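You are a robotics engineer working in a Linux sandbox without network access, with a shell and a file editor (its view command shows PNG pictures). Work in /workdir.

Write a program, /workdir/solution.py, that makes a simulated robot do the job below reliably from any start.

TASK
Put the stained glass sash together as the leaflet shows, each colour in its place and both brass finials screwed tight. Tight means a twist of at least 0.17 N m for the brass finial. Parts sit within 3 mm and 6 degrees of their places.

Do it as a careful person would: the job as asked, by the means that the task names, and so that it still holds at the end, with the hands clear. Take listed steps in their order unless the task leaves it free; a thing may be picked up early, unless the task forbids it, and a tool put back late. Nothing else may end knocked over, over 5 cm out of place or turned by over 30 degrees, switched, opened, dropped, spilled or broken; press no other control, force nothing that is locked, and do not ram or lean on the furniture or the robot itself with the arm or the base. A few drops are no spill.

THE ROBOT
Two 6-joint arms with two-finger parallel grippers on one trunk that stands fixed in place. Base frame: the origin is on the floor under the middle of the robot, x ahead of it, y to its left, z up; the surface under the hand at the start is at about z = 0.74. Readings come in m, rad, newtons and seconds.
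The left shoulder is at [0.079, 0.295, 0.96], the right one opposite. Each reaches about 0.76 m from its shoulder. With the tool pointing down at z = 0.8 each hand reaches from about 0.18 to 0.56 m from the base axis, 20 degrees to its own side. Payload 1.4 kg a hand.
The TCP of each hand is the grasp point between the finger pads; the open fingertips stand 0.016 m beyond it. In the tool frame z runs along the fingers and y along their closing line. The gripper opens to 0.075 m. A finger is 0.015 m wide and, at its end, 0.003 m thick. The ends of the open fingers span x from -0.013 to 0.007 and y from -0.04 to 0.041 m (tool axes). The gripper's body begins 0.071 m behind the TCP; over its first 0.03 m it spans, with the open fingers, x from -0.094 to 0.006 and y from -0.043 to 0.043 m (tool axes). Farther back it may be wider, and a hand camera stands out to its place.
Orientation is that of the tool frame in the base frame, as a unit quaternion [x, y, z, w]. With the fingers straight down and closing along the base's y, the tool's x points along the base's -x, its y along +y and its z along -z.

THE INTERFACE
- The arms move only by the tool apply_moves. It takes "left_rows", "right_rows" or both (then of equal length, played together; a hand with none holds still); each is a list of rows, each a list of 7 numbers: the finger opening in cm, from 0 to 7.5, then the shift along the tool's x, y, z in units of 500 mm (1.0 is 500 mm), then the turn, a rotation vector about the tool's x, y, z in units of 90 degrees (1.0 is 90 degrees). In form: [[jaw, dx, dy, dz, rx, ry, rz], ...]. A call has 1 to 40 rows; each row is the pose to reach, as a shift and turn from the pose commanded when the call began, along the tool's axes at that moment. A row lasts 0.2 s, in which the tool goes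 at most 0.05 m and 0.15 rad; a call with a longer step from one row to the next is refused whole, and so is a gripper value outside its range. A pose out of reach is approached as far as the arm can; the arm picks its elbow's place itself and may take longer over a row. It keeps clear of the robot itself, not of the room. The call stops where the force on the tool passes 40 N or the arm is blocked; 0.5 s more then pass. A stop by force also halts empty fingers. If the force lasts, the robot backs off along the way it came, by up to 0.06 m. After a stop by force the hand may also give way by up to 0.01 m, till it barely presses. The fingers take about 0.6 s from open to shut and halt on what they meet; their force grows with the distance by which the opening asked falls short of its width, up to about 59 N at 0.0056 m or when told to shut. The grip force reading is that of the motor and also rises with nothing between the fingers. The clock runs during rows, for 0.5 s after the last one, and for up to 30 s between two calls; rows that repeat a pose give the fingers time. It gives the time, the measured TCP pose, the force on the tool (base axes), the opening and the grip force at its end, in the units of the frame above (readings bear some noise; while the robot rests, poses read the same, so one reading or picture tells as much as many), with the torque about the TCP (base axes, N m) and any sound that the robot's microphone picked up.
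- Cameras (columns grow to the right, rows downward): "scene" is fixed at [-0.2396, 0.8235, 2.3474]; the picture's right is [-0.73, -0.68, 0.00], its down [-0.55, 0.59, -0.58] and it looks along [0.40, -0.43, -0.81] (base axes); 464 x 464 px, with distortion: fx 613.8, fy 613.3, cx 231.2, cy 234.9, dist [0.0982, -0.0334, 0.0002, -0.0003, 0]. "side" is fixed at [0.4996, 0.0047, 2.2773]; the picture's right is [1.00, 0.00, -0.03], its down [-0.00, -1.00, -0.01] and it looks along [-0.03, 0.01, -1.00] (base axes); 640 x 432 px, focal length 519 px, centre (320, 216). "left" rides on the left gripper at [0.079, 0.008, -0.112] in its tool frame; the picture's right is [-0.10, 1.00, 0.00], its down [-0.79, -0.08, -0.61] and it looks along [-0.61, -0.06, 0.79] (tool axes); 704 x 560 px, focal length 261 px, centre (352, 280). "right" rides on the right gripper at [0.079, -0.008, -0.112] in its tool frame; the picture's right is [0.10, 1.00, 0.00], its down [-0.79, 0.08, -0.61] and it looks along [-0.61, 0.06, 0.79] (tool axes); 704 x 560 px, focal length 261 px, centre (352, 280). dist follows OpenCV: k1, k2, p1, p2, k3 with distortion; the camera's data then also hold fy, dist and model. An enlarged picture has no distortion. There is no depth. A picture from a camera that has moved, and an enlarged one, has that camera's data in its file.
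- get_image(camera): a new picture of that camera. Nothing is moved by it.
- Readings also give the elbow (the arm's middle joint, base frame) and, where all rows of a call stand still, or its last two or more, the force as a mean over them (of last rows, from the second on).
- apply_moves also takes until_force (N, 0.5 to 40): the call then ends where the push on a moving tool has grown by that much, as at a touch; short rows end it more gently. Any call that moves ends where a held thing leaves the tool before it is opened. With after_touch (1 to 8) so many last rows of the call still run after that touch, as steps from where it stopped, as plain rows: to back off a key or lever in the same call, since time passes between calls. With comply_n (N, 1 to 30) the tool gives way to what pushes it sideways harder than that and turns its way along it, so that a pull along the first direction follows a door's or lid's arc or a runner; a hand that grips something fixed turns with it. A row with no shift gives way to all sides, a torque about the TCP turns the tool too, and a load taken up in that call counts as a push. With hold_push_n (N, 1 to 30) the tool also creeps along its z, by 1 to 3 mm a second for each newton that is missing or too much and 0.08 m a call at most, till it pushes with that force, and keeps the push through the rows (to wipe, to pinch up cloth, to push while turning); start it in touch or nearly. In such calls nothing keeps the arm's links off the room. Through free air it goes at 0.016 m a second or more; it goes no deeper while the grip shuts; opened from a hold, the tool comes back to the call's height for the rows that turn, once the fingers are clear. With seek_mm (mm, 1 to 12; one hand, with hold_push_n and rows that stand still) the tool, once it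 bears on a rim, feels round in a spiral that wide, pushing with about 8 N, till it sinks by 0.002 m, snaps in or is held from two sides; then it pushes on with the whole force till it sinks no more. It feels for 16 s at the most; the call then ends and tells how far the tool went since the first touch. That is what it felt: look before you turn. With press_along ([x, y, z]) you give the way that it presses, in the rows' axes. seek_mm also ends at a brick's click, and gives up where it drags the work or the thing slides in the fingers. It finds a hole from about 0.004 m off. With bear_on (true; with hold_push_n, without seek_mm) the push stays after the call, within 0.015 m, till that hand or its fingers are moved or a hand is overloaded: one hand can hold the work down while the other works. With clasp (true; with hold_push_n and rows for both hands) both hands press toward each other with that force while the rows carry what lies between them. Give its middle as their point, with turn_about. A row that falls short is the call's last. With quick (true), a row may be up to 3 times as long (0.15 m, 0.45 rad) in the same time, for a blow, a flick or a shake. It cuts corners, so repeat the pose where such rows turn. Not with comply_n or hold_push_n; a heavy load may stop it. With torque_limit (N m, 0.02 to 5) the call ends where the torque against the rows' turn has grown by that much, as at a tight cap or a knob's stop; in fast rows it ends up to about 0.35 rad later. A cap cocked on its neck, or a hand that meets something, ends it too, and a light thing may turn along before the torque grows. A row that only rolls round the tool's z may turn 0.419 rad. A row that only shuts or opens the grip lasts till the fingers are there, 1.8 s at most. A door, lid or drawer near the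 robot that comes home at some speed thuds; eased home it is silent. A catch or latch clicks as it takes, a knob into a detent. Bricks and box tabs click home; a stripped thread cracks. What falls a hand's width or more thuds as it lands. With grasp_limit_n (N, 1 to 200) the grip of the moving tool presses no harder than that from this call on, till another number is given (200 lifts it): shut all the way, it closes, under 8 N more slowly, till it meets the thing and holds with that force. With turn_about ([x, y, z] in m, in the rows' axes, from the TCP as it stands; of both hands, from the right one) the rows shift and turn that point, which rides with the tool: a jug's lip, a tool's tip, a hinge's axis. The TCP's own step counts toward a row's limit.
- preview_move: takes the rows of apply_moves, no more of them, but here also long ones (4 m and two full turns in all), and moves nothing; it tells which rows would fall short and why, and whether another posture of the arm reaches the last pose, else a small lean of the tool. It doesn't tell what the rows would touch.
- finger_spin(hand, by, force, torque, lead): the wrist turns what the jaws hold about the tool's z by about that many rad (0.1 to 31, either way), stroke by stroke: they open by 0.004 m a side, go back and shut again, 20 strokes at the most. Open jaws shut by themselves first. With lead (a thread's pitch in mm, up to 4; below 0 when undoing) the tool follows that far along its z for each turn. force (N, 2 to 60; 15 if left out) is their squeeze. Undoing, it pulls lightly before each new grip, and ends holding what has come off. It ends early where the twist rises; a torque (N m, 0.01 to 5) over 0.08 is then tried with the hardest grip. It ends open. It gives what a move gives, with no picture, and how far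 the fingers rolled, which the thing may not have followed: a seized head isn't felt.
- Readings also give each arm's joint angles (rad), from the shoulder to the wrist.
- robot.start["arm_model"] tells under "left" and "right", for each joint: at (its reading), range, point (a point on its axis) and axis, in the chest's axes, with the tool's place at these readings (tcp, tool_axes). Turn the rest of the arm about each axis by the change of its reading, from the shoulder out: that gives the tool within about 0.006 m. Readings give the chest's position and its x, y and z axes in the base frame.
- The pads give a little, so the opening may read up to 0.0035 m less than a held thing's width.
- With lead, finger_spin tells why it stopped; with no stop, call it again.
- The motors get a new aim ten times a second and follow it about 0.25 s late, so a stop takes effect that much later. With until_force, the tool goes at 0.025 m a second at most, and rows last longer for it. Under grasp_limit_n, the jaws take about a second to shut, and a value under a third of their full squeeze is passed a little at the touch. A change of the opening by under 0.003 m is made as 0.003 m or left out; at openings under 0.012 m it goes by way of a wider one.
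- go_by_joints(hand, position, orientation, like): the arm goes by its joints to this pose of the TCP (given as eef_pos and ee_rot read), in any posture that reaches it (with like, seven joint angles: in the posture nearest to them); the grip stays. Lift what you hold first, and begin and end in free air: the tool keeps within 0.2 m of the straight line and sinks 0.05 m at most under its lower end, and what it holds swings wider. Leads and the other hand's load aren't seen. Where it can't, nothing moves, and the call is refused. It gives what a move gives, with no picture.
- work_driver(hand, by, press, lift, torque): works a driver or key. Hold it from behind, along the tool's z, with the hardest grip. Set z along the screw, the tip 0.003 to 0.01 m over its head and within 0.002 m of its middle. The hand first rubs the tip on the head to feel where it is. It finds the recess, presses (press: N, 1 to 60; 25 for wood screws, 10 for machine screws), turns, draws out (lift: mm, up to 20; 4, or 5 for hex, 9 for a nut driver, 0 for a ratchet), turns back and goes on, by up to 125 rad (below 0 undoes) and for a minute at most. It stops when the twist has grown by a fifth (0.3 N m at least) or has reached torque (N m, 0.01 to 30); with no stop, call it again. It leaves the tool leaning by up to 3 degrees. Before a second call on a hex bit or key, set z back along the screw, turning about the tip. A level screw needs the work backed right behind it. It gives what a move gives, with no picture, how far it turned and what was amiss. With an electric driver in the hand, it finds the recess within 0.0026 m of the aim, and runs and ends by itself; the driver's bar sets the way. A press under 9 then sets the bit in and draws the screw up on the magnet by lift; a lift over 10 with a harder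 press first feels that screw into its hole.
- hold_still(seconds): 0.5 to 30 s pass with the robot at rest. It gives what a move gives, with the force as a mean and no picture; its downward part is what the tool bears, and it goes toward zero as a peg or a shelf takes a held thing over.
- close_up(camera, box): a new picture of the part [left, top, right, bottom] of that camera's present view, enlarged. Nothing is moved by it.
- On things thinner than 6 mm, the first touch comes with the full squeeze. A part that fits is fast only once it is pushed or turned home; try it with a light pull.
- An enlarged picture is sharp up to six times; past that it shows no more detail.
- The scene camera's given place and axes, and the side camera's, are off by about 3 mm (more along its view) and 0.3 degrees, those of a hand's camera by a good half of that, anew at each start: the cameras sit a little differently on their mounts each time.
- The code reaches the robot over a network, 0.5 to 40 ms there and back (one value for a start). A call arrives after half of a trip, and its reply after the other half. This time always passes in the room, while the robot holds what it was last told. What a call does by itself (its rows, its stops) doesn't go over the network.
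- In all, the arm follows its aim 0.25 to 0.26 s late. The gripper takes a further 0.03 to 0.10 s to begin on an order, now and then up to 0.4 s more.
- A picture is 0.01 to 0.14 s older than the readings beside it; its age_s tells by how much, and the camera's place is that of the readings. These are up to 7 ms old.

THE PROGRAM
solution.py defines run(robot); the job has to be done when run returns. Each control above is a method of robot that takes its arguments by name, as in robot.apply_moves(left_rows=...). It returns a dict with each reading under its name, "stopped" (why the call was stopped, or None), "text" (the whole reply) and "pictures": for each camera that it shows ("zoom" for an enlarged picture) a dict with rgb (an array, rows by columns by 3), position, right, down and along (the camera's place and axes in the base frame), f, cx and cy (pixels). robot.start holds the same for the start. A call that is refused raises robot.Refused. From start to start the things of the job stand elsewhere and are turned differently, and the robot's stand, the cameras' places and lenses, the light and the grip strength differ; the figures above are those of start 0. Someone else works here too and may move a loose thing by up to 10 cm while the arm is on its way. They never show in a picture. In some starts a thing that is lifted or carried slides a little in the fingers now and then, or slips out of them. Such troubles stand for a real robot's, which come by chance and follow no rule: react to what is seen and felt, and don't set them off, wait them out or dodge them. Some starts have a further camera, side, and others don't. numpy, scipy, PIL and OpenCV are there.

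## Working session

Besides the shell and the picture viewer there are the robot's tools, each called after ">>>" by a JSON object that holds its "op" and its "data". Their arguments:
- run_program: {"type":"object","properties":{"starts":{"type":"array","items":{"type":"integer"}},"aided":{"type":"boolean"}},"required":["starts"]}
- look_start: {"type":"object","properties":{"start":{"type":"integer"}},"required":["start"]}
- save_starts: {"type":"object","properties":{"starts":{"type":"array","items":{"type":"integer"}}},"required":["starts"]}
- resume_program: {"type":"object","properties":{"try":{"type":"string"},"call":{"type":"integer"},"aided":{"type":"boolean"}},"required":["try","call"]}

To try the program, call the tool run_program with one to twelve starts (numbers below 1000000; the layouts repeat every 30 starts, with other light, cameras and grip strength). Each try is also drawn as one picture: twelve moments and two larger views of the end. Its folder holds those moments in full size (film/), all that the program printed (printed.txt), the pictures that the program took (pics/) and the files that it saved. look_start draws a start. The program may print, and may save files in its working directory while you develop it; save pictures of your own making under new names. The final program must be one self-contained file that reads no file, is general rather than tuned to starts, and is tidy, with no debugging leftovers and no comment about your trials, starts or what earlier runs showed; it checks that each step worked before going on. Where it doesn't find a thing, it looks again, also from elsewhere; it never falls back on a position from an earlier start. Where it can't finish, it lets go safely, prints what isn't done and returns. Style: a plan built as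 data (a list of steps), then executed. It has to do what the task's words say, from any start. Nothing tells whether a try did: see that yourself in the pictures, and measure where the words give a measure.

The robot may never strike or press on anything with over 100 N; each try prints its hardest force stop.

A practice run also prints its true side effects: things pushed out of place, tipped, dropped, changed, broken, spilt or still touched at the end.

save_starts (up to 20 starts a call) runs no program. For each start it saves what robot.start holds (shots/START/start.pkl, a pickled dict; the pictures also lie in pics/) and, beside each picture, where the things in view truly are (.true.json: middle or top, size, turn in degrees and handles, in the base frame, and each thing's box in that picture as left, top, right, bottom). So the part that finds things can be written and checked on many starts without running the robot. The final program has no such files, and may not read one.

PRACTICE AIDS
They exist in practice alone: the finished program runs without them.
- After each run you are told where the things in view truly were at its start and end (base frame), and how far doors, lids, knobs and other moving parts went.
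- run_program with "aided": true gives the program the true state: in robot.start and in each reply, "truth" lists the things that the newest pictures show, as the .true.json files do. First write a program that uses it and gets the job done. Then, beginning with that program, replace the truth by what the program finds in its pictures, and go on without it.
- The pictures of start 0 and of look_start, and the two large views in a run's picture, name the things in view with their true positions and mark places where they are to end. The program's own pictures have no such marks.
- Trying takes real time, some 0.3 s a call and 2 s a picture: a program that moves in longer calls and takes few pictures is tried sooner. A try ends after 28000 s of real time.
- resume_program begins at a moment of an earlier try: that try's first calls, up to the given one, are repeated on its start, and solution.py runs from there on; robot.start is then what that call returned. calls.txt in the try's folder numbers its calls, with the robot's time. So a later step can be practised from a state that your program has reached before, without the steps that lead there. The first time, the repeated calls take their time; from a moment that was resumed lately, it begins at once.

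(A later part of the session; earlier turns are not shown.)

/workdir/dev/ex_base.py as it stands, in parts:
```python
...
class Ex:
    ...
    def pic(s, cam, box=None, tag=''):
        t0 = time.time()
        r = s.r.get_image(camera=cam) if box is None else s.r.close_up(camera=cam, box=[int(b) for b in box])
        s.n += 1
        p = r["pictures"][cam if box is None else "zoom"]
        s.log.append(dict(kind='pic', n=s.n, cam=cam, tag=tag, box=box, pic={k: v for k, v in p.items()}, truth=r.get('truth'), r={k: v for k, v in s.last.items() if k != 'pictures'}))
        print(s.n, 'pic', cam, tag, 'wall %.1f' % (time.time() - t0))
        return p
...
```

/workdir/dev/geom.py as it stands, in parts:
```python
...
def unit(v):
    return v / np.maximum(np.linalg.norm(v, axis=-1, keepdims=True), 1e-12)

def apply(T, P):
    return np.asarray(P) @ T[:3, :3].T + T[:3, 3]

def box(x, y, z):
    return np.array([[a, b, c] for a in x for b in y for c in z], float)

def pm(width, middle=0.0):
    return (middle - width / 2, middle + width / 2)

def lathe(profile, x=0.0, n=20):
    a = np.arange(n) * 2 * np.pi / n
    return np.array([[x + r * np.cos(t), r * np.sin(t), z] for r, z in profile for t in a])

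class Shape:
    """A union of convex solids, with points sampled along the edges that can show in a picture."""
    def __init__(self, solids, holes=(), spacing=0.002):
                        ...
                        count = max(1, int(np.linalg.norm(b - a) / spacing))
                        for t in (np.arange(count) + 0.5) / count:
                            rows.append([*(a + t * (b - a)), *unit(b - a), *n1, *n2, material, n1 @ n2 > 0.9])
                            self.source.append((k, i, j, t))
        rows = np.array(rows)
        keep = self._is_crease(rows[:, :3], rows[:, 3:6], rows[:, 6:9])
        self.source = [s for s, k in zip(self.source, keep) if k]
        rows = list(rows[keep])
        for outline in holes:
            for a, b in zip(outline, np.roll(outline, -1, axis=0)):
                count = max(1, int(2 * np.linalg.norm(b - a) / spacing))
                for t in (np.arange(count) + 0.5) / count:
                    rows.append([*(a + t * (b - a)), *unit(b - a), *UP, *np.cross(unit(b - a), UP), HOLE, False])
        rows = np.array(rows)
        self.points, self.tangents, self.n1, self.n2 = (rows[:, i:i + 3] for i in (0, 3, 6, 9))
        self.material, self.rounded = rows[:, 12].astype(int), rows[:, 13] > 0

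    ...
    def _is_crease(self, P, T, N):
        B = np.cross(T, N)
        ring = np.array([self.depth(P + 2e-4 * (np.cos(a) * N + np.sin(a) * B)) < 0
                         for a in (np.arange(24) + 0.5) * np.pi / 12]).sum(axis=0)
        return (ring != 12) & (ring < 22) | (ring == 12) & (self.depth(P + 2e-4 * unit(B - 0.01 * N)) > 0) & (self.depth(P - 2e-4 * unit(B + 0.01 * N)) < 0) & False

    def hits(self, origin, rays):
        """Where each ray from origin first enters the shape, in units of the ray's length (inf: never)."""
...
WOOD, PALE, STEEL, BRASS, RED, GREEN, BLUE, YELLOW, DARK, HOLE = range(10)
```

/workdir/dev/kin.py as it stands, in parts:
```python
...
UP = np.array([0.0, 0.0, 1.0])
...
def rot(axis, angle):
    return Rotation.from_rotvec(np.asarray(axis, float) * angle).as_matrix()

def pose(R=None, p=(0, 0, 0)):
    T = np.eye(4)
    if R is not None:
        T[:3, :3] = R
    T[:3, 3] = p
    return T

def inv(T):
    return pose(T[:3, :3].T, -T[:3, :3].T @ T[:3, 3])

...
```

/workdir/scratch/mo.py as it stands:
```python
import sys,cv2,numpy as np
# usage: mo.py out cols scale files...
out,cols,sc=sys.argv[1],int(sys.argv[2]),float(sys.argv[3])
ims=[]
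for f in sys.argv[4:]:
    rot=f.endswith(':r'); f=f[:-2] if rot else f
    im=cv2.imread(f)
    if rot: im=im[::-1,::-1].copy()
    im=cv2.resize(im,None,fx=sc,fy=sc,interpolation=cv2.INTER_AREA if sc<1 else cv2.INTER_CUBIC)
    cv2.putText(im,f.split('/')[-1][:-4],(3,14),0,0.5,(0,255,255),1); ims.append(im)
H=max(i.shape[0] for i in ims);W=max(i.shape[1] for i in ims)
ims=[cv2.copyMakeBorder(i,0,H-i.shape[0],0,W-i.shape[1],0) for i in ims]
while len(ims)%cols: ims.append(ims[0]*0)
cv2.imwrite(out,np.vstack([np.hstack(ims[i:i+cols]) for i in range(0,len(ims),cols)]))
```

View /workdir/scratch/a.png

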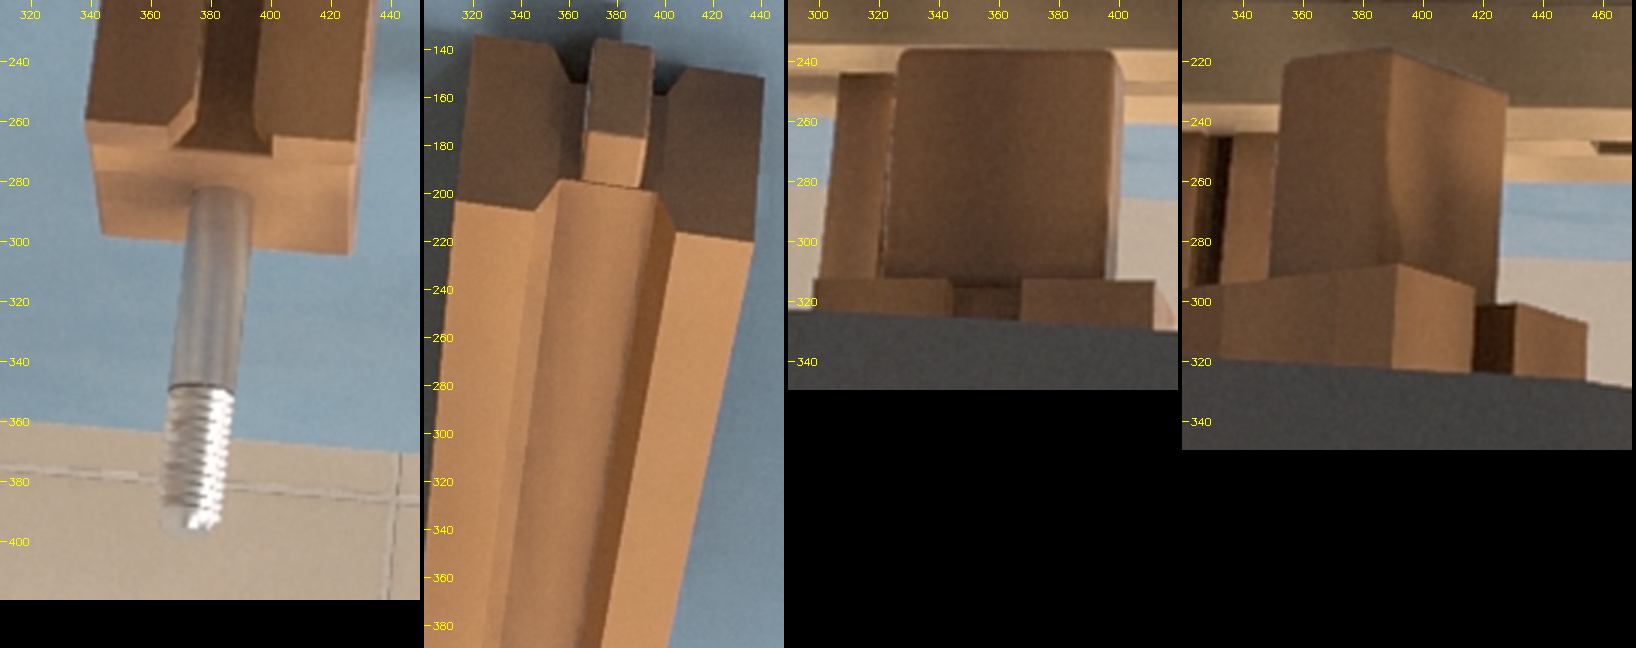

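```bash
cd /workdir; python3 - <<'E'
s=open('dev/geom.py').read()
i=s.index('        return (ring != 12)'); j=s.index('\n',i)
s=s[:i]+'        return (ring != 12) & (ring < 22)'+s[j:]
open('dev/geom.py','w').write(s)
E
cat > dev/models_dev.py <<'E'
D0=dict(base_t=.008,base_r=.002,rail_l=.306,rail_w=.04,rail_h=.024,st_out=.150,st_in=.126,st_w=.024,ch_in=.1205,ch_w=.024,top=.160,groove=.0053,mouth=.0092,lead=.004,
 stud_x=.138,stud_r=.003,stud_top=.195,mort_x=.0435,mort_l=.011,mort_w=.017,
 u_l=.020,u_web=.010,u_h=.136,ten_h=.015,ten_l=.010,ten_w=.016,pin_r=.0037,pin_cyl=.007,pin_tip=.001,u_foot=.006,
 c_body=.066,c_tw=.0038,c_th=.008,c_gb=.0064,c_gm=.0092,c_gd=.003,
 h_r1=.0037,h_r2=.0044,
 f_r=.0125,f_h=.012,f_r2=.009,f_h2=.019,f_r3=.0035,f_h3=.024,
 r_l=.08,r_w=.16,r_t=.006,r_h=.02,r_cl=.076,r_in=.0028,r_out=.009,r_pitch=.06,b_h=.023)
def slab(lx,ly,h,r):
    pts=[]
    for sx in (-1,1):
        for sy in (-1,1):
            for sz,z in ((-1,r),(1,h-r)):
                for e in (0,30,60,90):
                    for a in (0,30,60,90):
                        e_,a_=np.radians(e),np.radians(a)
                        if e==90 and a>0: continue
                        pts.append([sx*(lx/2-r+r*np.cos(e_)*np.cos(a_)),sy*(ly/2-r+r*np.cos(e_)*np.sin(a_)),z+sz*r*np.sin(e_)])
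    return np.array(pts)
def cheek(xs,side,w,z0,z1,d):
    return np.array([[x,side*y,z] for x in xs for y,z in ((d['groove']/2,z0),(w/2,z0),(w/2,z1),(d['mouth']/2,z1),(d['groove']/2,z1-d['lead']))])
def rect(x,lx,ly,z): return np.array([[x-lx/2,-ly/2,z],[x+lx/2,-ly/2,z],[x+lx/2,ly/2,z],[x-lx/2,ly/2,z]])
def solids(d):
    S={}
    f=[(slab(.326,.07,d['base_t'],d['base_r']),WOOD),(box(pm(d['rail_l']),pm(d['rail_w']),(d['base_t'],d['rail_h'])),WOOD)]
    for s in (-1,1):
        f.append((box((s*d['st_in'],s*d['st_out']),pm(d['st_w']),(d['rail_h'],d['top'])),WOOD))
        for t in (-1,1): f.append((cheek((s*d['ch_in'],s*d['st_in']),t,d['st_w'],d['rail_h'],d['top'],d),WOOD))
        f.append((lathe([(d['stud_r'],d['top']),(d['stud_r'],d['stud_top']-.001),(d['stud_r']-.001,d['stud_top'])],s*d['stud_x']),STEEL))
    S['sash frame']=(f,[rect(s*d['mort_x'],d['mort_l'],d['mort_w'],d['rail_h']) for s in (-1,1)])
    z0=d['ten_h']; z1=z0+d['u_h']
    u=[(box(pm(d['u_web']),pm(.024),(z0,z1)),WOOD),(box(pm(d['ten_l']),pm(d['ten_w']),(0,z0)),WOOD),(lathe([(d['pin_r'],z1),(d['pin_r'],z1+d['pin_cyl']),(d['pin_tip'],.164)]),WOOD)]
    for s in (-1,1):
        for t in (-1,1): u.append((cheek((s*d['u_web']/2,s*d['u_l']/2),t,.024,z0,z1,d),WOOD))
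    S['upright bar']=(u,[])
    c=[(box(pm(d['c_body']),pm(d['c_gb']),(d['c_gd'],.014-d['c_gd'])),WOOD),(box(pm(.076),pm(d['c_tw']),pm(d['c_th'],.007)),WOOD)]
    for t in (-1,1): c.append((np.array([[x,t*y,z] for x in pm(d['c_body']) for y,z in ((.01,0),(.01,.014),(d['c_gm']/2,.014),(d['c_gb']/2,.014-d['c_gd']),(d['c_gb']/2,d['c_gd']),(d['c_gm']/2,0))]),WOOD))
    S['cross bar']=(c,[])
    S['head rail']=([(box(pm(.306),pm(.03),(0,.02)),WOOD)],[lathe([(r,.02)],s*x,16) for s in (-1,1) for r,x in ((d['h_r1'],d['stud_x']),(d['h_r2'],d['mort_x']))])
    S['brass finial']=([(lathe([(d['f_r'],0),(d['f_r'],d['f_h']),(d['f_r2'],d['f_h2']),(d['f_r3'],d['f_h3'])]),BRASS),(lathe([(d['f_r3'],d['f_h3']),(.0005,.032)]),BRASS)],[])
    for n,m in (('red',RED),('green',GREEN),('blue',BLUE),('yellow',YELLOW)): S[n+' pane']=([(box(pm(.076),pm(.004),(0,.064)),m)],[])
    r=[(slab(d['r_l'],d['r_w'],d['r_t'],.0015),PALE)]
    for k in (-1,0,1):
        for t in (-1,1): r.append((box(pm(d['r_cl']),(k*d['r_pitch']+t*d['r_in'],k*d['r_pitch']+t*d['r_out']),(d['r_t'],d['r_h'])),PALE))
    S['pane rack']=(r,[])
    S['mullion block']=([(box(pm(.06),pm(.13),(0,d['b_h'])),PALE)],[])
    return S
E
cat > dev/vision_dev.py <<'E'
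TABLE=10
TABLE_Z=0.74
COLOURS=np.array([[150,92,52],[170,125,75],[140,140,140],[170,130,40],[170,30,30],[20,125,60],[30,60,160],[205,145,15],[50,50,52],[35,22,12],[85,115,138]],float)
class Body:
    def __init__(s,name,shape,T): s.name,s.shape,s.T=name,shape,T
class View:
    def __init__(s,pic):
        s.rgb=pic['rgb'].astype(np.float32); s.f=pic['f']; s.c=np.array([pic['cx'],pic['cy']])-0.5
        s.T=pose(Rotation.from_matrix(np.column_stack([pic['right'],pic['down'],pic['along']])).as_matrix(),pic['position'])
        s.size=np.array(s.rgb.shape[1::-1]); s.blockers=[]
def project(view,T,P):
    Q=apply(inv(T),P); return Q[...,:2]/np.maximum(Q[...,2:],1e-4)*view.f+view.c,Q[...,2]
def cast(bodies,origin,rays):
    best=np.full(len(rays),np.inf); mat=np.full(len(rays),TABLE)
    for b in bodies:
        t=b.shape.hits(apply(inv(b.T),origin),rays@b.T[:3,:3])
        mat[t<best]=b.shape.material[0]; best=np.minimum(best,t)
    return best,mat
def measure(view,T,body,bodies,reach,fine,stride=1):
    sh=body.shape; C=T[:3,3]; R=body.T[:3,:3]
    P=apply(body.T,sh.points); uv,z=project(view,T,P); ray=P-C
    f1,f2=np.sum(sh.n1@R.T*ray,1)<0,np.sum(sh.n2@R.T*ray,1)<0
    ok=(z>0.03)&np.all((uv>4)&(uv<view.size-5),1)&(f1|f2)&(~sh.rounded|(f1!=f2))
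    idx=np.flatnonzero(ok)[::stride]
    if len(idx)==0: return None
    t,_=cast(bodies+view.blockers,C,ray[idx]); idx=idx[t>1-0.0007/np.linalg.norm(ray[idx],axis=1)]
    if len(idx)==0: return None
    P,uv,z=P[idx],uv[idx],z[idx]
    d=project(view,T,P+1e-4*sh.tangents[idx]@R.T)[0]-uv; long=np.linalg.norm(d,axis=1)*z/view.f>3e-5
    d=unit(d); n=np.column_stack([-d[:,1],d[:,0]])
    side=[cast(bodies+view.blockers,C,np.column_stack([(uv+s*2*n-view.c)/view.f,np.ones(len(uv))])@T[:3,:3].T)[1] for s in (-1,1)]
    own=sh.material[idx]
    for m in side: m[(m==sh.material[0])&(own==STEEL)]=STEEL
    hole=own==HOLE
    inward=np.sum((project(view,T,P-1e-4*sh.n2[idx]@R.T)[0]-uv)*n,1)>0
    side[1][hole&inward]=HOLE; side[0][hole&~inward]=HOLE
    delta=COLOURS[side[1]]-COLOURS[side[0]]
    chroma=delta-delta.mean(1,keepdims=True)
    signed=(np.linalg.norm(chroma,axis=1)>35)&(own!=STEEL)
    u=unit(np.where(hole[:,None],delta,chroma))
    keep=long&(side[0]!=DARK)&(side[1]!=DARK)&(signed|fine)
    idx,P,uv,z,n,d,u,signed=(a[keep] for a in (idx,P,uv,z,n,d,u,signed))
    if len(idx)==0: return None
    s=np.arange(-reach-2,reach+3)
    prof=0
    for a in (-2,0,2):
        g=(uv[:,None]+a*d[:,None]+s[None,:,None]*n[:,None]).astype(np.float32)
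        prof=prof+cv2.remap(view.rgb,g[...,0],g[...,1],cv2.INTER_LINEAR,borderMode=cv2.BORDER_REPLICATE)/3
    grad=prof[:,2:]-prof[:,:-2]
    score=np.where(signed[:,None],np.einsum('nsc,nc->ns',grad,u),np.linalg.norm(grad,axis=2)*0.5)
    a,b,c=score[:,:-2],score[:,1:-1],score[:,2:]
    peak=(b>a)&(b>=c)&(b>3)
    off=s[2:-2]+np.clip(0.5*(a-c)/np.minimum(a-2*b+c,-1e-6),-.5,.5)
    strength=np.where(peak,b*b/(b*b+12**2),0)
    top=np.argsort(-strength,1)[:,:3]
    off,strength=np.take_along_axis(off,top,1),np.take_along_axis(strength,top,1)
    Q=apply(inv(T),P)
    G=np.column_stack([n,-np.sum(n*Q[:,:2],1)/z])*(view.f/z)[:,None]@T[:3,:3].T
    return dict(idx=idx,P=P,uv=uv,n=n,G=G,off=off,strength=strength,signed=signed)
def nudge(T,d): return pose(Rotation.from_rotvec(d[3:]).as_matrix()@T[:3,:3],T[:3,3]+d[:3])
def soft(ms,J,sigma,x):
    r=ms['off']-(J@x)[:,None]
    w=ms['strength']*np.exp(-0.5*(r/sigma)**2)
    W=w.sum(1)
    return (w*ms['off']).sum(1)/(W+1e-9), W/(W+0.3)
def overlay(view,T,bodies,path=None,which=None):
    im=np.clip(255*(view.rgb/255)**0.8,0,255).astype(np.uint8).copy()
    for b in which or bodies:
        m=measure(view,T,b,bodies,3,True)
        if m is None: continue
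        good=(m['strength']*(np.abs(m['off'])<1.2)).max(1)>0.15
        for p,g in zip(m['uv'],good): cv2.circle(im,(int(p[0]*16),int(p[1]*16)),12,(0,255,0) if g else (255,0,255),-1,cv2.LINE_AA,4)
    if path: cv2.imwrite(path,im[...,::-1])
    return im
E
cat > scratch/lib.py <<'E'
import pickle,json,glob,os,time
for f in ['kin','geom','models_dev','vision_dev']: exec(open(f'/workdir/dev/{f}.py').read())
np.set_printoptions(precision=4,suppress=True,linewidth=200)
def load(run):
    log=pickle.load(open(f'{run}/log.pkl','rb')); files=[f for f in sorted(glob.glob(f'{run}/pics/*.png')) if '/000_' not in f]
    pics=[e for e in log if e['kind']=='pic']; assert len(pics)==len(files)
    for e,f in zip(pics,files): e['pic']['rgb']=cv2.imread(f)[...,::-1]; e['file']=f
    return pics
def truth(s):
    th={}
    for f in glob.glob(f'/workdir/shots/{s}/pics/*.true.json'):
        for t in json.load(open(f))['things']: th[(t['name'],tuple(t['centre']))]=t
    out=[]
    for t in th.values():
        R=rot(UP,np.radians(t['yaw']))
        if t['name'] in('pane rack',): continue
        if t['name']=='brass finial':
            R=R@rot([0,1,0],np.pi/2); out.append((t['name'],pose(R,np.array([*t['centre'][:2],.7525])-R[:,2]*.016)))
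        else: out.append((t['name'],pose(R,[*t['centre'][:2],t['foot_top_z'][0]])))
        if t['name']=='yellow pane': out.append(('pane rack',pose(R,[*t['centre'][:2],.74])))
    return out
def gripper_block(w):
    S=[(box((-.1,.008),pm(.1),(-.17,-.068)),DARK)]
    for s in (-1,1): S.append((np.array([[x,s*(w/2+y),z] for x,ys,z in ((.005,(-.002,.005),.018),(-.005,(-.002,.005),.018),(.009,(-.002,.008),0),(.009,(-.002,.04),-.06),(.009,(-.002,.04),-.08),(-.096,(-.002,.04),-.08),(-.096,(-.002,.04),-.06)) for y in ys]),DARK))
    return Shape(S,spacing=1)
def toolT(r,h): return pose(Rotation.from_quat(r[h+'_ee_rot']).as_matrix(),r[h+'_eef_pos'])
E
cat > scratch/f1.py <<'E'
exec(open('scratch/lib.py').read())
SH={k:Shape(*v) for k,v in solids(D0).items()}
bodies=[Body(n,SH[n],T) for n,T in truth(0)]
out=[]
for run in ['runs/005_start0','runs/006_start0']:
    for e in load(run):
        if e['box'] is not None: continue
        v=View(e['pic']); Tt=toolT(e['r'],e['cam']); M=inv(v.T)@Tt
        gb=gripper_block(e['r'][e['cam']+'_grip_width']); T=v.T.copy(); t0=time.time()
        for reach,sig in ((35,20),(25,12),(16,7),(10,4),(6,2),(4,1.2)):
            v.blockers=[Body('g',gb,T@M)]
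            ms=[m for m in (measure(v,T,b,bodies,reach,False,2) for b in bodies) if m]
            m={k:np.concatenate([a[k] for a in ms]) for k in ms[0]}
            J=-np.hstack([m['G'],np.cross(m['P']-T[:3,3],m['G'])]); x=np.zeros(6)
            for it in range(8):
                y,w=soft(m,J,sig,x); w=w/sig**2
                x=np.linalg.solve(J.T@(J*w[:,None])+np.diag(1/np.array([.003]*3+[.02]*3)**2),J.T@(w*y))
            T=nudge(T,x)
        TT=T@M
        print(e['file'][-13:],'tcp err',(TT[:3,3]-Tt[:3,3])*1000,'rot',np.degrees(Rotation.from_matrix(TT[:3,:3]@Tt[:3,:3].T).as_rotvec()),'inl %.2f'%(w*sig**2).mean(),'%.1fs'%(time.time()-t0))
        v.blockers=[Body('g',gb,T@M)]; overlay(v,T,bodies,'scratch/ov_%s_%s'%(run[5:8],e['file'].split('/')[-1])); out.append((e['file'],T))
pickle.dump(out,open('scratch/cams.pkl','wb'))
E
python3 scratch/f1.py; python3 scratch/mo.py scratch/a.png 2 1 scratch/ov_005_003_left.png scratch/ov_005_007_left.png scratch/ov_005_022_left.png scratch/ov_006_076_right.png
```

```text
/003_left.png tcp err [ 3.542  -5.1617 -1.1689] rot [ 0.6063 -2.5778  3.1541] inl 0.55 0.7s
/007_left.png tcp err [ 3.4111 -3.4813  2.047 ] rot [-0.7141 -2.8183  3.29  ] inl 0.55 0.7s
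/010_left.png tcp err [ 2.7406 -1.68    0.9399] rot [-0.191  -2.652   2.9689] inl 0.54 0.8s
/013_left.png tcp err [ 0.7047 -4.0517 -1.2801] rot [ 1.3837 -1.6664  2.4309] inl 0.61 0.7s
/017_left.png tcp err [ 1.2849 -2.1395  0.0161] rot [ 0.7331 -1.4713  3.0868] inl 0.59 0.5s
/022_left.png tcp err [ 4.0134  2.1677 -2.3218] rot [ 0.5188 -3.0172  2.7893] inl 0.52 0.4s
/026_left.png tcp err [-0.12   -2.6899 -1.591 ] rot [ 1.7858 -1.0933  2.6024] inl 0.51 0.6s
065_right.png tcp err [-3.8596 -3.8541 -1.8119] rot [ 0.2596  0.3941 -2.2343] inl 0.58 0.8s
067_right.png tcp err [-3.454  -4.4864 -1.204 ] rot [ 0.2822  0.5092 -2.1984] inl 0.57 0.8s
/068_left.png tcp err [ 3.9431 -2.3039 -4.7332] rot [ 0.5642 -3.4501  2.7369] inl 0.56 0.7s
071_right.png tcp err [-3.3858 -4.6888 -1.0489] rot [ 0.2947  0.5276 -2.1869] inl 0.58 0.9s
006_right.png tcp err [-3.4113 -3.7035  1.6772] rot [ 0.3454  0.3886 -1.8864] inl 0.53 0.9s
009_right.png tcp err [-2.4501 -3.1193  1.1305] rot [ 0.6073  0.262  -1.6407] inl 0.56 0.9s
013_right.png tcp err [-2.2474 -3.339   1.0458] rot [ 0.6313  0.2411 -1.5978] inl 0.54 0.9s
016_right.png tcp err [-2.1609 -3.5903  1.145 ] rot [ 0.6417  0.2612 -1.5358] inl 0.54 0.9s
/021_left.png tcp err [ 0.6533  4.3988 -2.0493] rot [ 1.1758 -1.325   3.0249] inl 0.58 0.5s
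/030_left.png tcp err [-0.0496  3.9699  0.0706] rot [ 1.2729 -1.3662  3.4112] inl 0.58 0.4s
/033_left.png tcp err [ 0.4588  0.2988 -2.555 ] rot [ 1.504  -1.9654  3.6944] inl 0.55 0.5s
/037_left.png tcp err [ 2.8514  3.3568 -6.6901] rot [ 0.9816 -1.9868  2.9447] inl 0.57 0.6s
/043_left.png tcp err [ 2.9169 -4.1206  0.6753] rot [-1.0806 -3.3737  3.0569] inl 0.53 0.8s
045_right.png tcp err [-0.9542 -5.3305  2.3331] rot [ 0.0088  0.7095 -2.0667] inl 0.50 0.6s
048_right.png tcp err [-0.8249 -5.0947  2.3711] rot [-0.0198  0.7419 -2.0654] inl 0.51 0.6s
053_right.png tcp err [-1.9303 -1.2049  1.6805] rot [ 1.1124 -0.2238 -2.0962] inl 0.60 0.6s
056_right.png tcp err [-0.2357  0.4031  2.0943] rot [ 0.0389 -1.274  -2.1073] inl 0.56 0.5s
061_right.png tcp err [-2.6059 -5.6034 -1.0274] rot [-0.0393  0.5042 -2.5195] inl 0.57 0.6s
064_right.png tcp err [-2.823  -3.7093 -1.2216] rot [ 0.2442  0.9598 -2.3026] inl 0.62 0.5s
069_right.png tcp err [-1.3335 -0.9668  6.1751] rot [ 0.5271 -0.6507 -2.2624] inl 0.59 0.7s
071_right.png tcp err [-2.0586 -1.3508  4.5552] rot [ 0.3154 -0.3138 -2.2866] inl 0.59 0.7s
076_right.png tcp err [-2.7464 -4.6092  1.2671] rot [ 0.7488  0.2762 -1.9725] inl 0.58 0.7s
```

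View /workdir/scratch/a.png

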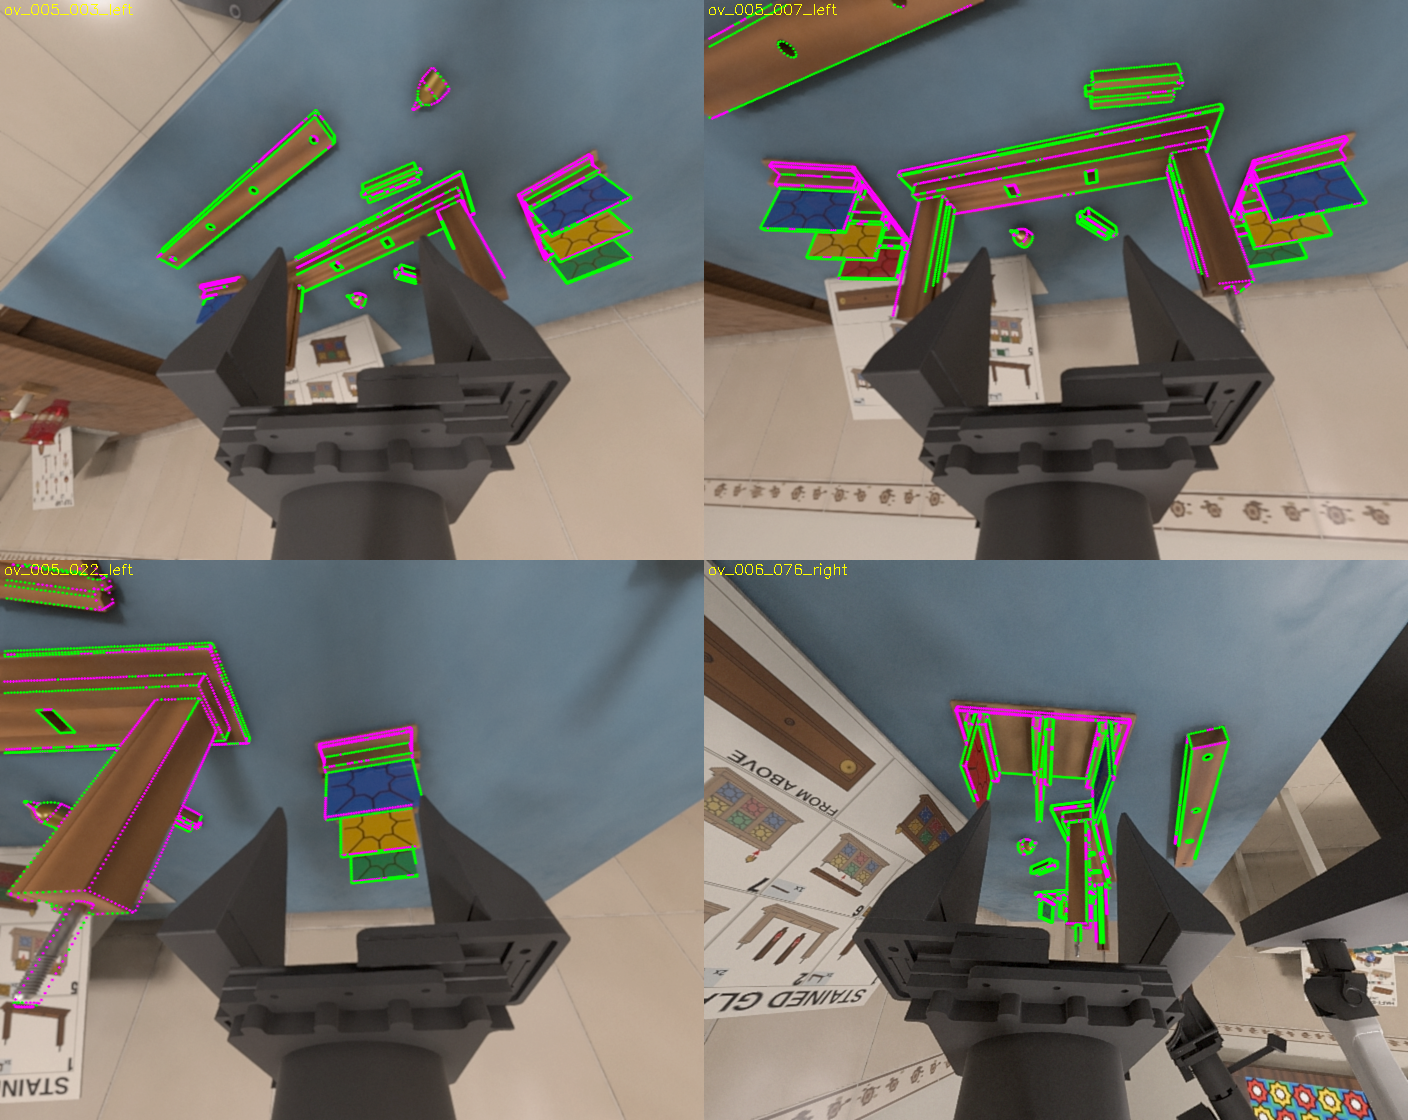

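```bash
cd /workdir; python3 - <<'E'
s=open('dev/geom.py').read()
s=s.replace('''        for outline in holes:
            for a, b in zip(outline, np.roll(outline, -1, axis=0)):
''','''        for hn, outline in enumerate(holes):
            for hi, (a, b) in enumerate(zip(outline, np.roll(outline, -1, axis=0))):
''').replace('''HOLE, False])
''','''HOLE, False])
                    self.source.append((len(solids) + hn, hi, (hi + 1) % len(outline), t))
''')
open('dev/geom.py','w').write(s)
E
cat > scratch/f2.py <<'E'
exec(open('scratch/lib.py').read())
D=dict(D0); D.update(r_l=.088,r_w=.166,r_cl=.084,stud_r=.003); keys=list(D)
cams=dict(pickle.load(open('scratch/cams.pkl','rb')))
views=[]; CT=[]; CM=[]
for run in ['runs/005_start0','runs/006_start0']:
    for e in load(run):
        v=View(e['pic']); Tt=toolT(e['r'],e['cam'])
        if e['box'] is None: CT.append(cams[e['file']]); CM.append((inv(v.T)@Tt,gripper_block(e['r'][e['cam']+'_grip_width'])))
        n=int(e['file'].split('/')[-1][:3]); v.ci=len(CT)-1; v.late=run[7]=='6' and n>=30; v.name=run[5:8]+'_%03d'%n; v.zoom=v.f/260.6
        if run[7]=='5' and n>60 or run[7]=='6' and (n<20 or 33<=n<=49): continue
        views.append(v)
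TB=truth(0); names=[n for n,_ in TB]; BT=[T for _,T in TB]; BT0=[T.copy() for T in BT]; CT0=[T.copy() for T in CT]
nb,nc,nd=len(BT),len(CT),len(keys)
for rnd,(reach,sig,fine) in enumerate([(8,4,0),(7,3,0),(6,2,0),(5,1.5,1),(4,1.2,1),(4,1,1),(3,.7,1),(3,.6,1),(3,.5,1)]):
    S=solids(D); SH={k:Shape(*v) for k,v in S.items()}
    dP={}
    for k in SH:
        src=SH[k].source; dP[k]=np.zeros((len(src),3,nd)); a=np.array(src); off=np.cumsum([0]+[len(v) for v,_ in S[k][0]]+[len(h) for h in S[k][1]])
        I=off[a[:,0].astype(int)]+a[:,1].astype(int); Jx=off[a[:,0].astype(int)]+a[:,2].astype(int); SH[k].ij=(I,Jx,a[:,3:])
    V=lambda S,k: np.vstack([v for v,_ in S[k][0]]+list(S[k][1]))
    for q,key in enumerate(keys):
        D2=dict(D); D2[key]+=1e-5; S2=solids(D2)
        for k in SH:
            dv=(V(S2,k)-V(S,k))/1e-5; I,Jx,t=SH[k].ij; dP[k][:,:,q]=dv[I]*(1-t)+dv[Jx]*t
    bodies=[Body(n,SH[n],T) for n,T in zip(names,BT)]
    N=6*nb+6*nc+nd; blocks=[]
    for v in views:
        T=CT[v.ci]; v.blockers=[Body('g',CM[v.ci][1],T@CM[v.ci][0])]; zf=v.zoom**0.6
        for bi,b in enumerate(bodies):
            if v.late and b.name in('upright bar','mullion block'): continue
            m=measure(v,T,b,bodies,int(reach*zf+1),fine,1 if v.zoom>1.1 else 2)
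            if not m: continue
            J=np.hstack([m['G'],np.cross(m['P']-b.T[:3,3],m['G']),-m['G'],-np.cross(m['P']-T[:3,3],m['G']),np.einsum('na,nad->nd',m['G']@b.T[:3,:3],dP[b.name][m['idx']])])
            cols=np.r_[6*bi:6*bi+6,6*nb+6*v.ci:6*nb+6*v.ci+6,6*nb+6*nc:N]; blocks.append((m,J,cols,sig*zf))
    pr=np.zeros(N); mu=np.zeros(N)
    for bi in range(nb):
        s=[.0006,.0006,.0001,.0005,.0005,.006]
        if 'pane' in names[bi].split()[-1] or 'upright' in names[bi]: s=[.001,.001,.0003,.03,.03,.02]
        if 'finial' in names[bi]: s=[.002,.002,.001,.05,.05,.05]
        pr[6*bi:6*bi+6]=100/np.array(s)**2; mu[6*bi:6*bi+3]=BT0[bi][:3,3]-BT[bi][:3,3]; mu[6*bi+3:6*bi+6]=Rotation.from_matrix(BT0[bi][:3,:3]@BT[bi][:3,:3].T).as_rotvec()
    pr[6*nb:6*nb+6*nc]=np.tile(1/np.array([.003]*3+[.01]*3)**2,nc); pr[6*nb+6*nc:]=1/.0003**2
    x=np.zeros(N)
    for it in range(6):
        A=np.diag(pr); g=pr*mu; tot=0;cnt=0
        for m,J,cols,sg in blocks:
            y,w=soft(m,J,sg,x[cols]); tot+=w.sum(); cnt+=len(w); w=w/sg**2
            A[np.ix_(cols,cols)]+=J.T@(J*w[:,None]); g[cols]+=J.T@(w*y)
        x=np.linalg.solve(A,g)
    BT=[nudge(T,x[6*i:6*i+6]) for i,T in enumerate(BT)]; CT=[nudge(T,x[6*nb+6*i:6*nb+6*i+6]) for i,T in enumerate(CT)]
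    for q,k in enumerate(keys): D[k]+=x[6*nb+6*nc+q]
    print(rnd,tot/cnt,flush=True)
sd=np.sqrt(np.diag(np.linalg.inv(A)))[6*nb+6*nc:]
print(' '.join(f'{k}={D[k]*1000:.2f}({s*1000:.2f})' for k,s in zip(keys,sd)))
for n,T,T0 in zip(names,BT,BT0): print(n,(T[:3,3]-T0[:3,3])*1000,np.degrees(Rotation.from_matrix(T[:3,:3]@T0[:3,:3].T).as_rotvec()))
SH={k:Shape(*v) for k,v in solids(D).items()}; bodies=[Body(n,SH[n],T) for n,T in zip(names,BT)]
for v in views: overlay(v,CT[v.ci],bodies,f'scratch/ov2_{v.name}.png')
pickle.dump((D,names,BT,CT),open('scratch/fit2.pkl','wb'))
E
time python3 scratch/f2.py; python3 scratch/mo.py scratch/a.png 3 0.75 scratch/ov2_005_{011,014,008}.png scratch/ov2_006_{070,062,077}.png
```

```text
0 0.7034202371421477
1 0.6962896726291046
2 0.6674334725855507
3 0.670765899108727
4 0.6139148288294913
5 0.6316574235031356
6 0.6161102864974017
7 0.6027018769559935
8 0.5202113746786169
base_t=1.09(0.30) base_r=2.98(0.08) rail_l=306.00(0.30) rail_w=40.00(0.30) rail_h=24.00(0.30) st_out=150.13(0.18) st_in=126.00(0.30) st_w=22.40(0.20) ch_in=120.85(0.23) ch_w=24.00(0.30) top=160.00(0.30) groove=5.30(0.30) mouth=9.20(0.30) lead=4.00(0.30) stud_x=138.00(0.30) stud_r=3.00(0.30) stud_top=195.00(0.30) mort_x=43.50(0.30) mort_l=11.00(0.30) mort_w=17.00(0.30) u_l=20.00(0.30) u_web=10.00(0.30) u_h=138.02(0.27) ten_h=16.04(0.27) ten_l=10.00(0.30) ten_w=16.00(0.30) pin_r=3.70(0.30) pin_cyl=7.00(0.30) pin_tip=1.00(0.30) u_foot=6.00(0.30) c_body=70.28(0.14) c_tw=3.03(0.18) c_th=13.15(0.21) c_gb=4.95(0.09) c_gm=9.20(0.30) c_gd=0.97(0.15) h_r1=3.70(0.30) h_r2=4.40(0.30) f_r=8.52(0.18) f_h=13.78(0.30) f_r2=9.62(0.10) f_h2=16.58(0.18) f_r3=4.54(0.17) f_h3=26.59(0.24) r_l=89.74(0.12) r_w=167.49(0.13) r_t=1.41(0.09) r_h=20.00(0.30) r_cl=84.00(0.30) r_in=2.80(0.30) r_out=9.00(0.30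) r_pitch=60.00(0.30) b_h=23.00(0.30)
sash frame [-0.0582 -0.0421  0.0017] [ 0.0002 -0.0002  0.2013]
upright bar [-0.031  -0.0044 -0.0028] [ 0.0665 -0.2614 -0.0132]
upright bar [0.0267 0.0038 0.0037] [ 0.0171  0.2437 -0.0149]
blue pane [ 0.2159  0.0221 -0.044 ] [-0.1801  0.5312 -0.4399]
red pane [0.0313 0.2123 0.026 ] [-0.0168 -0.1075 -0.0319]
blue pane [ 0.5767  0.3173 -0.0004] [-0.9805  1.7256  0.257 ]
yellow pane [-0.1814  0.0077 -0.0361] [-0.8324 -0.4429 -0.1679]
pane rack [ 0.229  -0.1095  0.0009] [0.0004 0.0008 0.0146]
green pane [ 0.0026 -0.0265  0.0003] [-0.0246 -0.128   0.0812]
yellow pane [ 0.0917 -0.0873 -0.0001] [0.1564 0.2941 0.1515]
pane rack [0.0032 0.1077 0.0009] [ 0.0001 -0.0001 -0.0527]
cross bar [ 0.0979 -0.0502 -0.0016] [ 0.0002 -0.      0.022 ]
cross bar [-0.077   0.0252  0.0043] [-0.0004  0.     -0.0085]
cross bar [-0.2853  0.0206  0.001 ] [ 0.0004 -0.0006 -0.129 ]
head rail [-0.1653 -0.0147 -0.0046] [-0.0004 -0.     -0.219 ]
brass finial [0.0591 0.9806 0.235 ] [-0.5306 -0.1653  0.087 ]
brass finial [-0.6465 -0.9648  0.0283] [-0.2798  0.8054  0.1821]
mullion block [ 0.0461 -0.0993  0.0007] [0.0001 0.     0.0427]
real	0m33.615s
user	0m53.588s
sys	0m0.632s
```

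View /workdir/scratch/a.png

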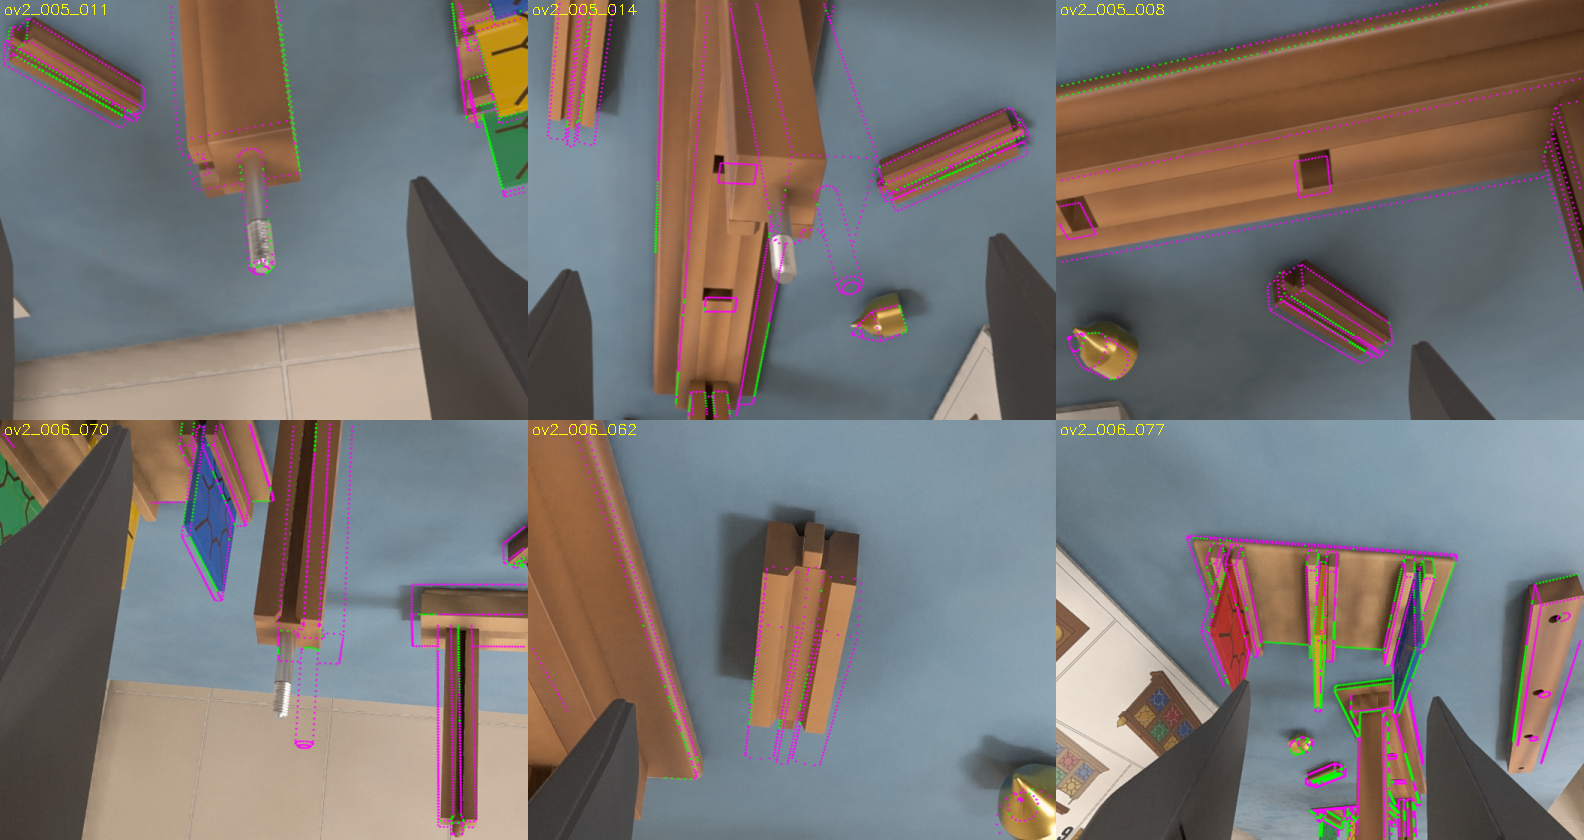

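```bash
cd /workdir; sed -i 's/(signed|fine)/(signed|bool(fine))/' dev/vision_dev.py; sed -i 's/^for n,T,T0 in zip(names,BT,BT0): print.*//' scratch/f2.py; time python3 scratch/f2.py | tail -2; python3 scratch/mo.py scratch/a.png 3 0.75 scratch/ov2_005_{011,014,008}.png scratch/ov2_006_{070,062,077}.png
```

```text
8 0.5405300008466369
base_t=5.96(0.03) base_r=0.96(0.03) rail_l=305.83(0.12) rail_w=40.10(0.02) rail_h=25.12(0.03) st_out=147.97(0.03) st_in=126.01(0.05) st_w=23.75(0.02) ch_in=120.97(0.02) ch_w=24.00(0.30) top=162.42(0.04) groove=4.98(0.04) mouth=9.08(0.11) lead=3.11(0.11) stud_x=135.92(0.03) stud_r=3.00(0.01) stud_top=194.54(0.04) mort_x=43.67(0.02) mort_l=10.25(0.04) mort_w=16.47(0.06) u_l=19.87(0.05) u_web=9.90(0.15) u_h=136.70(0.19) ten_h=17.49(0.18) ten_l=10.00(0.30) ten_w=16.00(0.30) pin_r=4.34(0.07) pin_cyl=5.34(0.16) pin_tip=1.68(0.10) u_foot=6.00(0.30) c_body=65.63(0.05) c_tw=4.15(0.05) c_th=6.74(0.10) c_gb=6.71(0.03) c_gm=9.36(0.03) c_gd=3.51(0.04) h_r1=3.53(0.04) h_r2=4.51(0.04) f_r=11.90(0.04) f_h=13.43(0.23) f_r2=9.52(0.16) f_h2=18.75(0.22) f_r3=2.59(0.05) f_h3=26.32(0.09) r_l=89.58(0.04) r_w=170.49(0.05) r_t=2.30(0.03) r_h=18.41(0.03) r_cl=89.58(0.05) r_in=2.82(0.02) r_out=9.83(0.02) r_pitch=60.17(0.02) b_h=22.81(0.15)
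real	0m41.955s
user	1m17.674s
sys	0m0.818s
```

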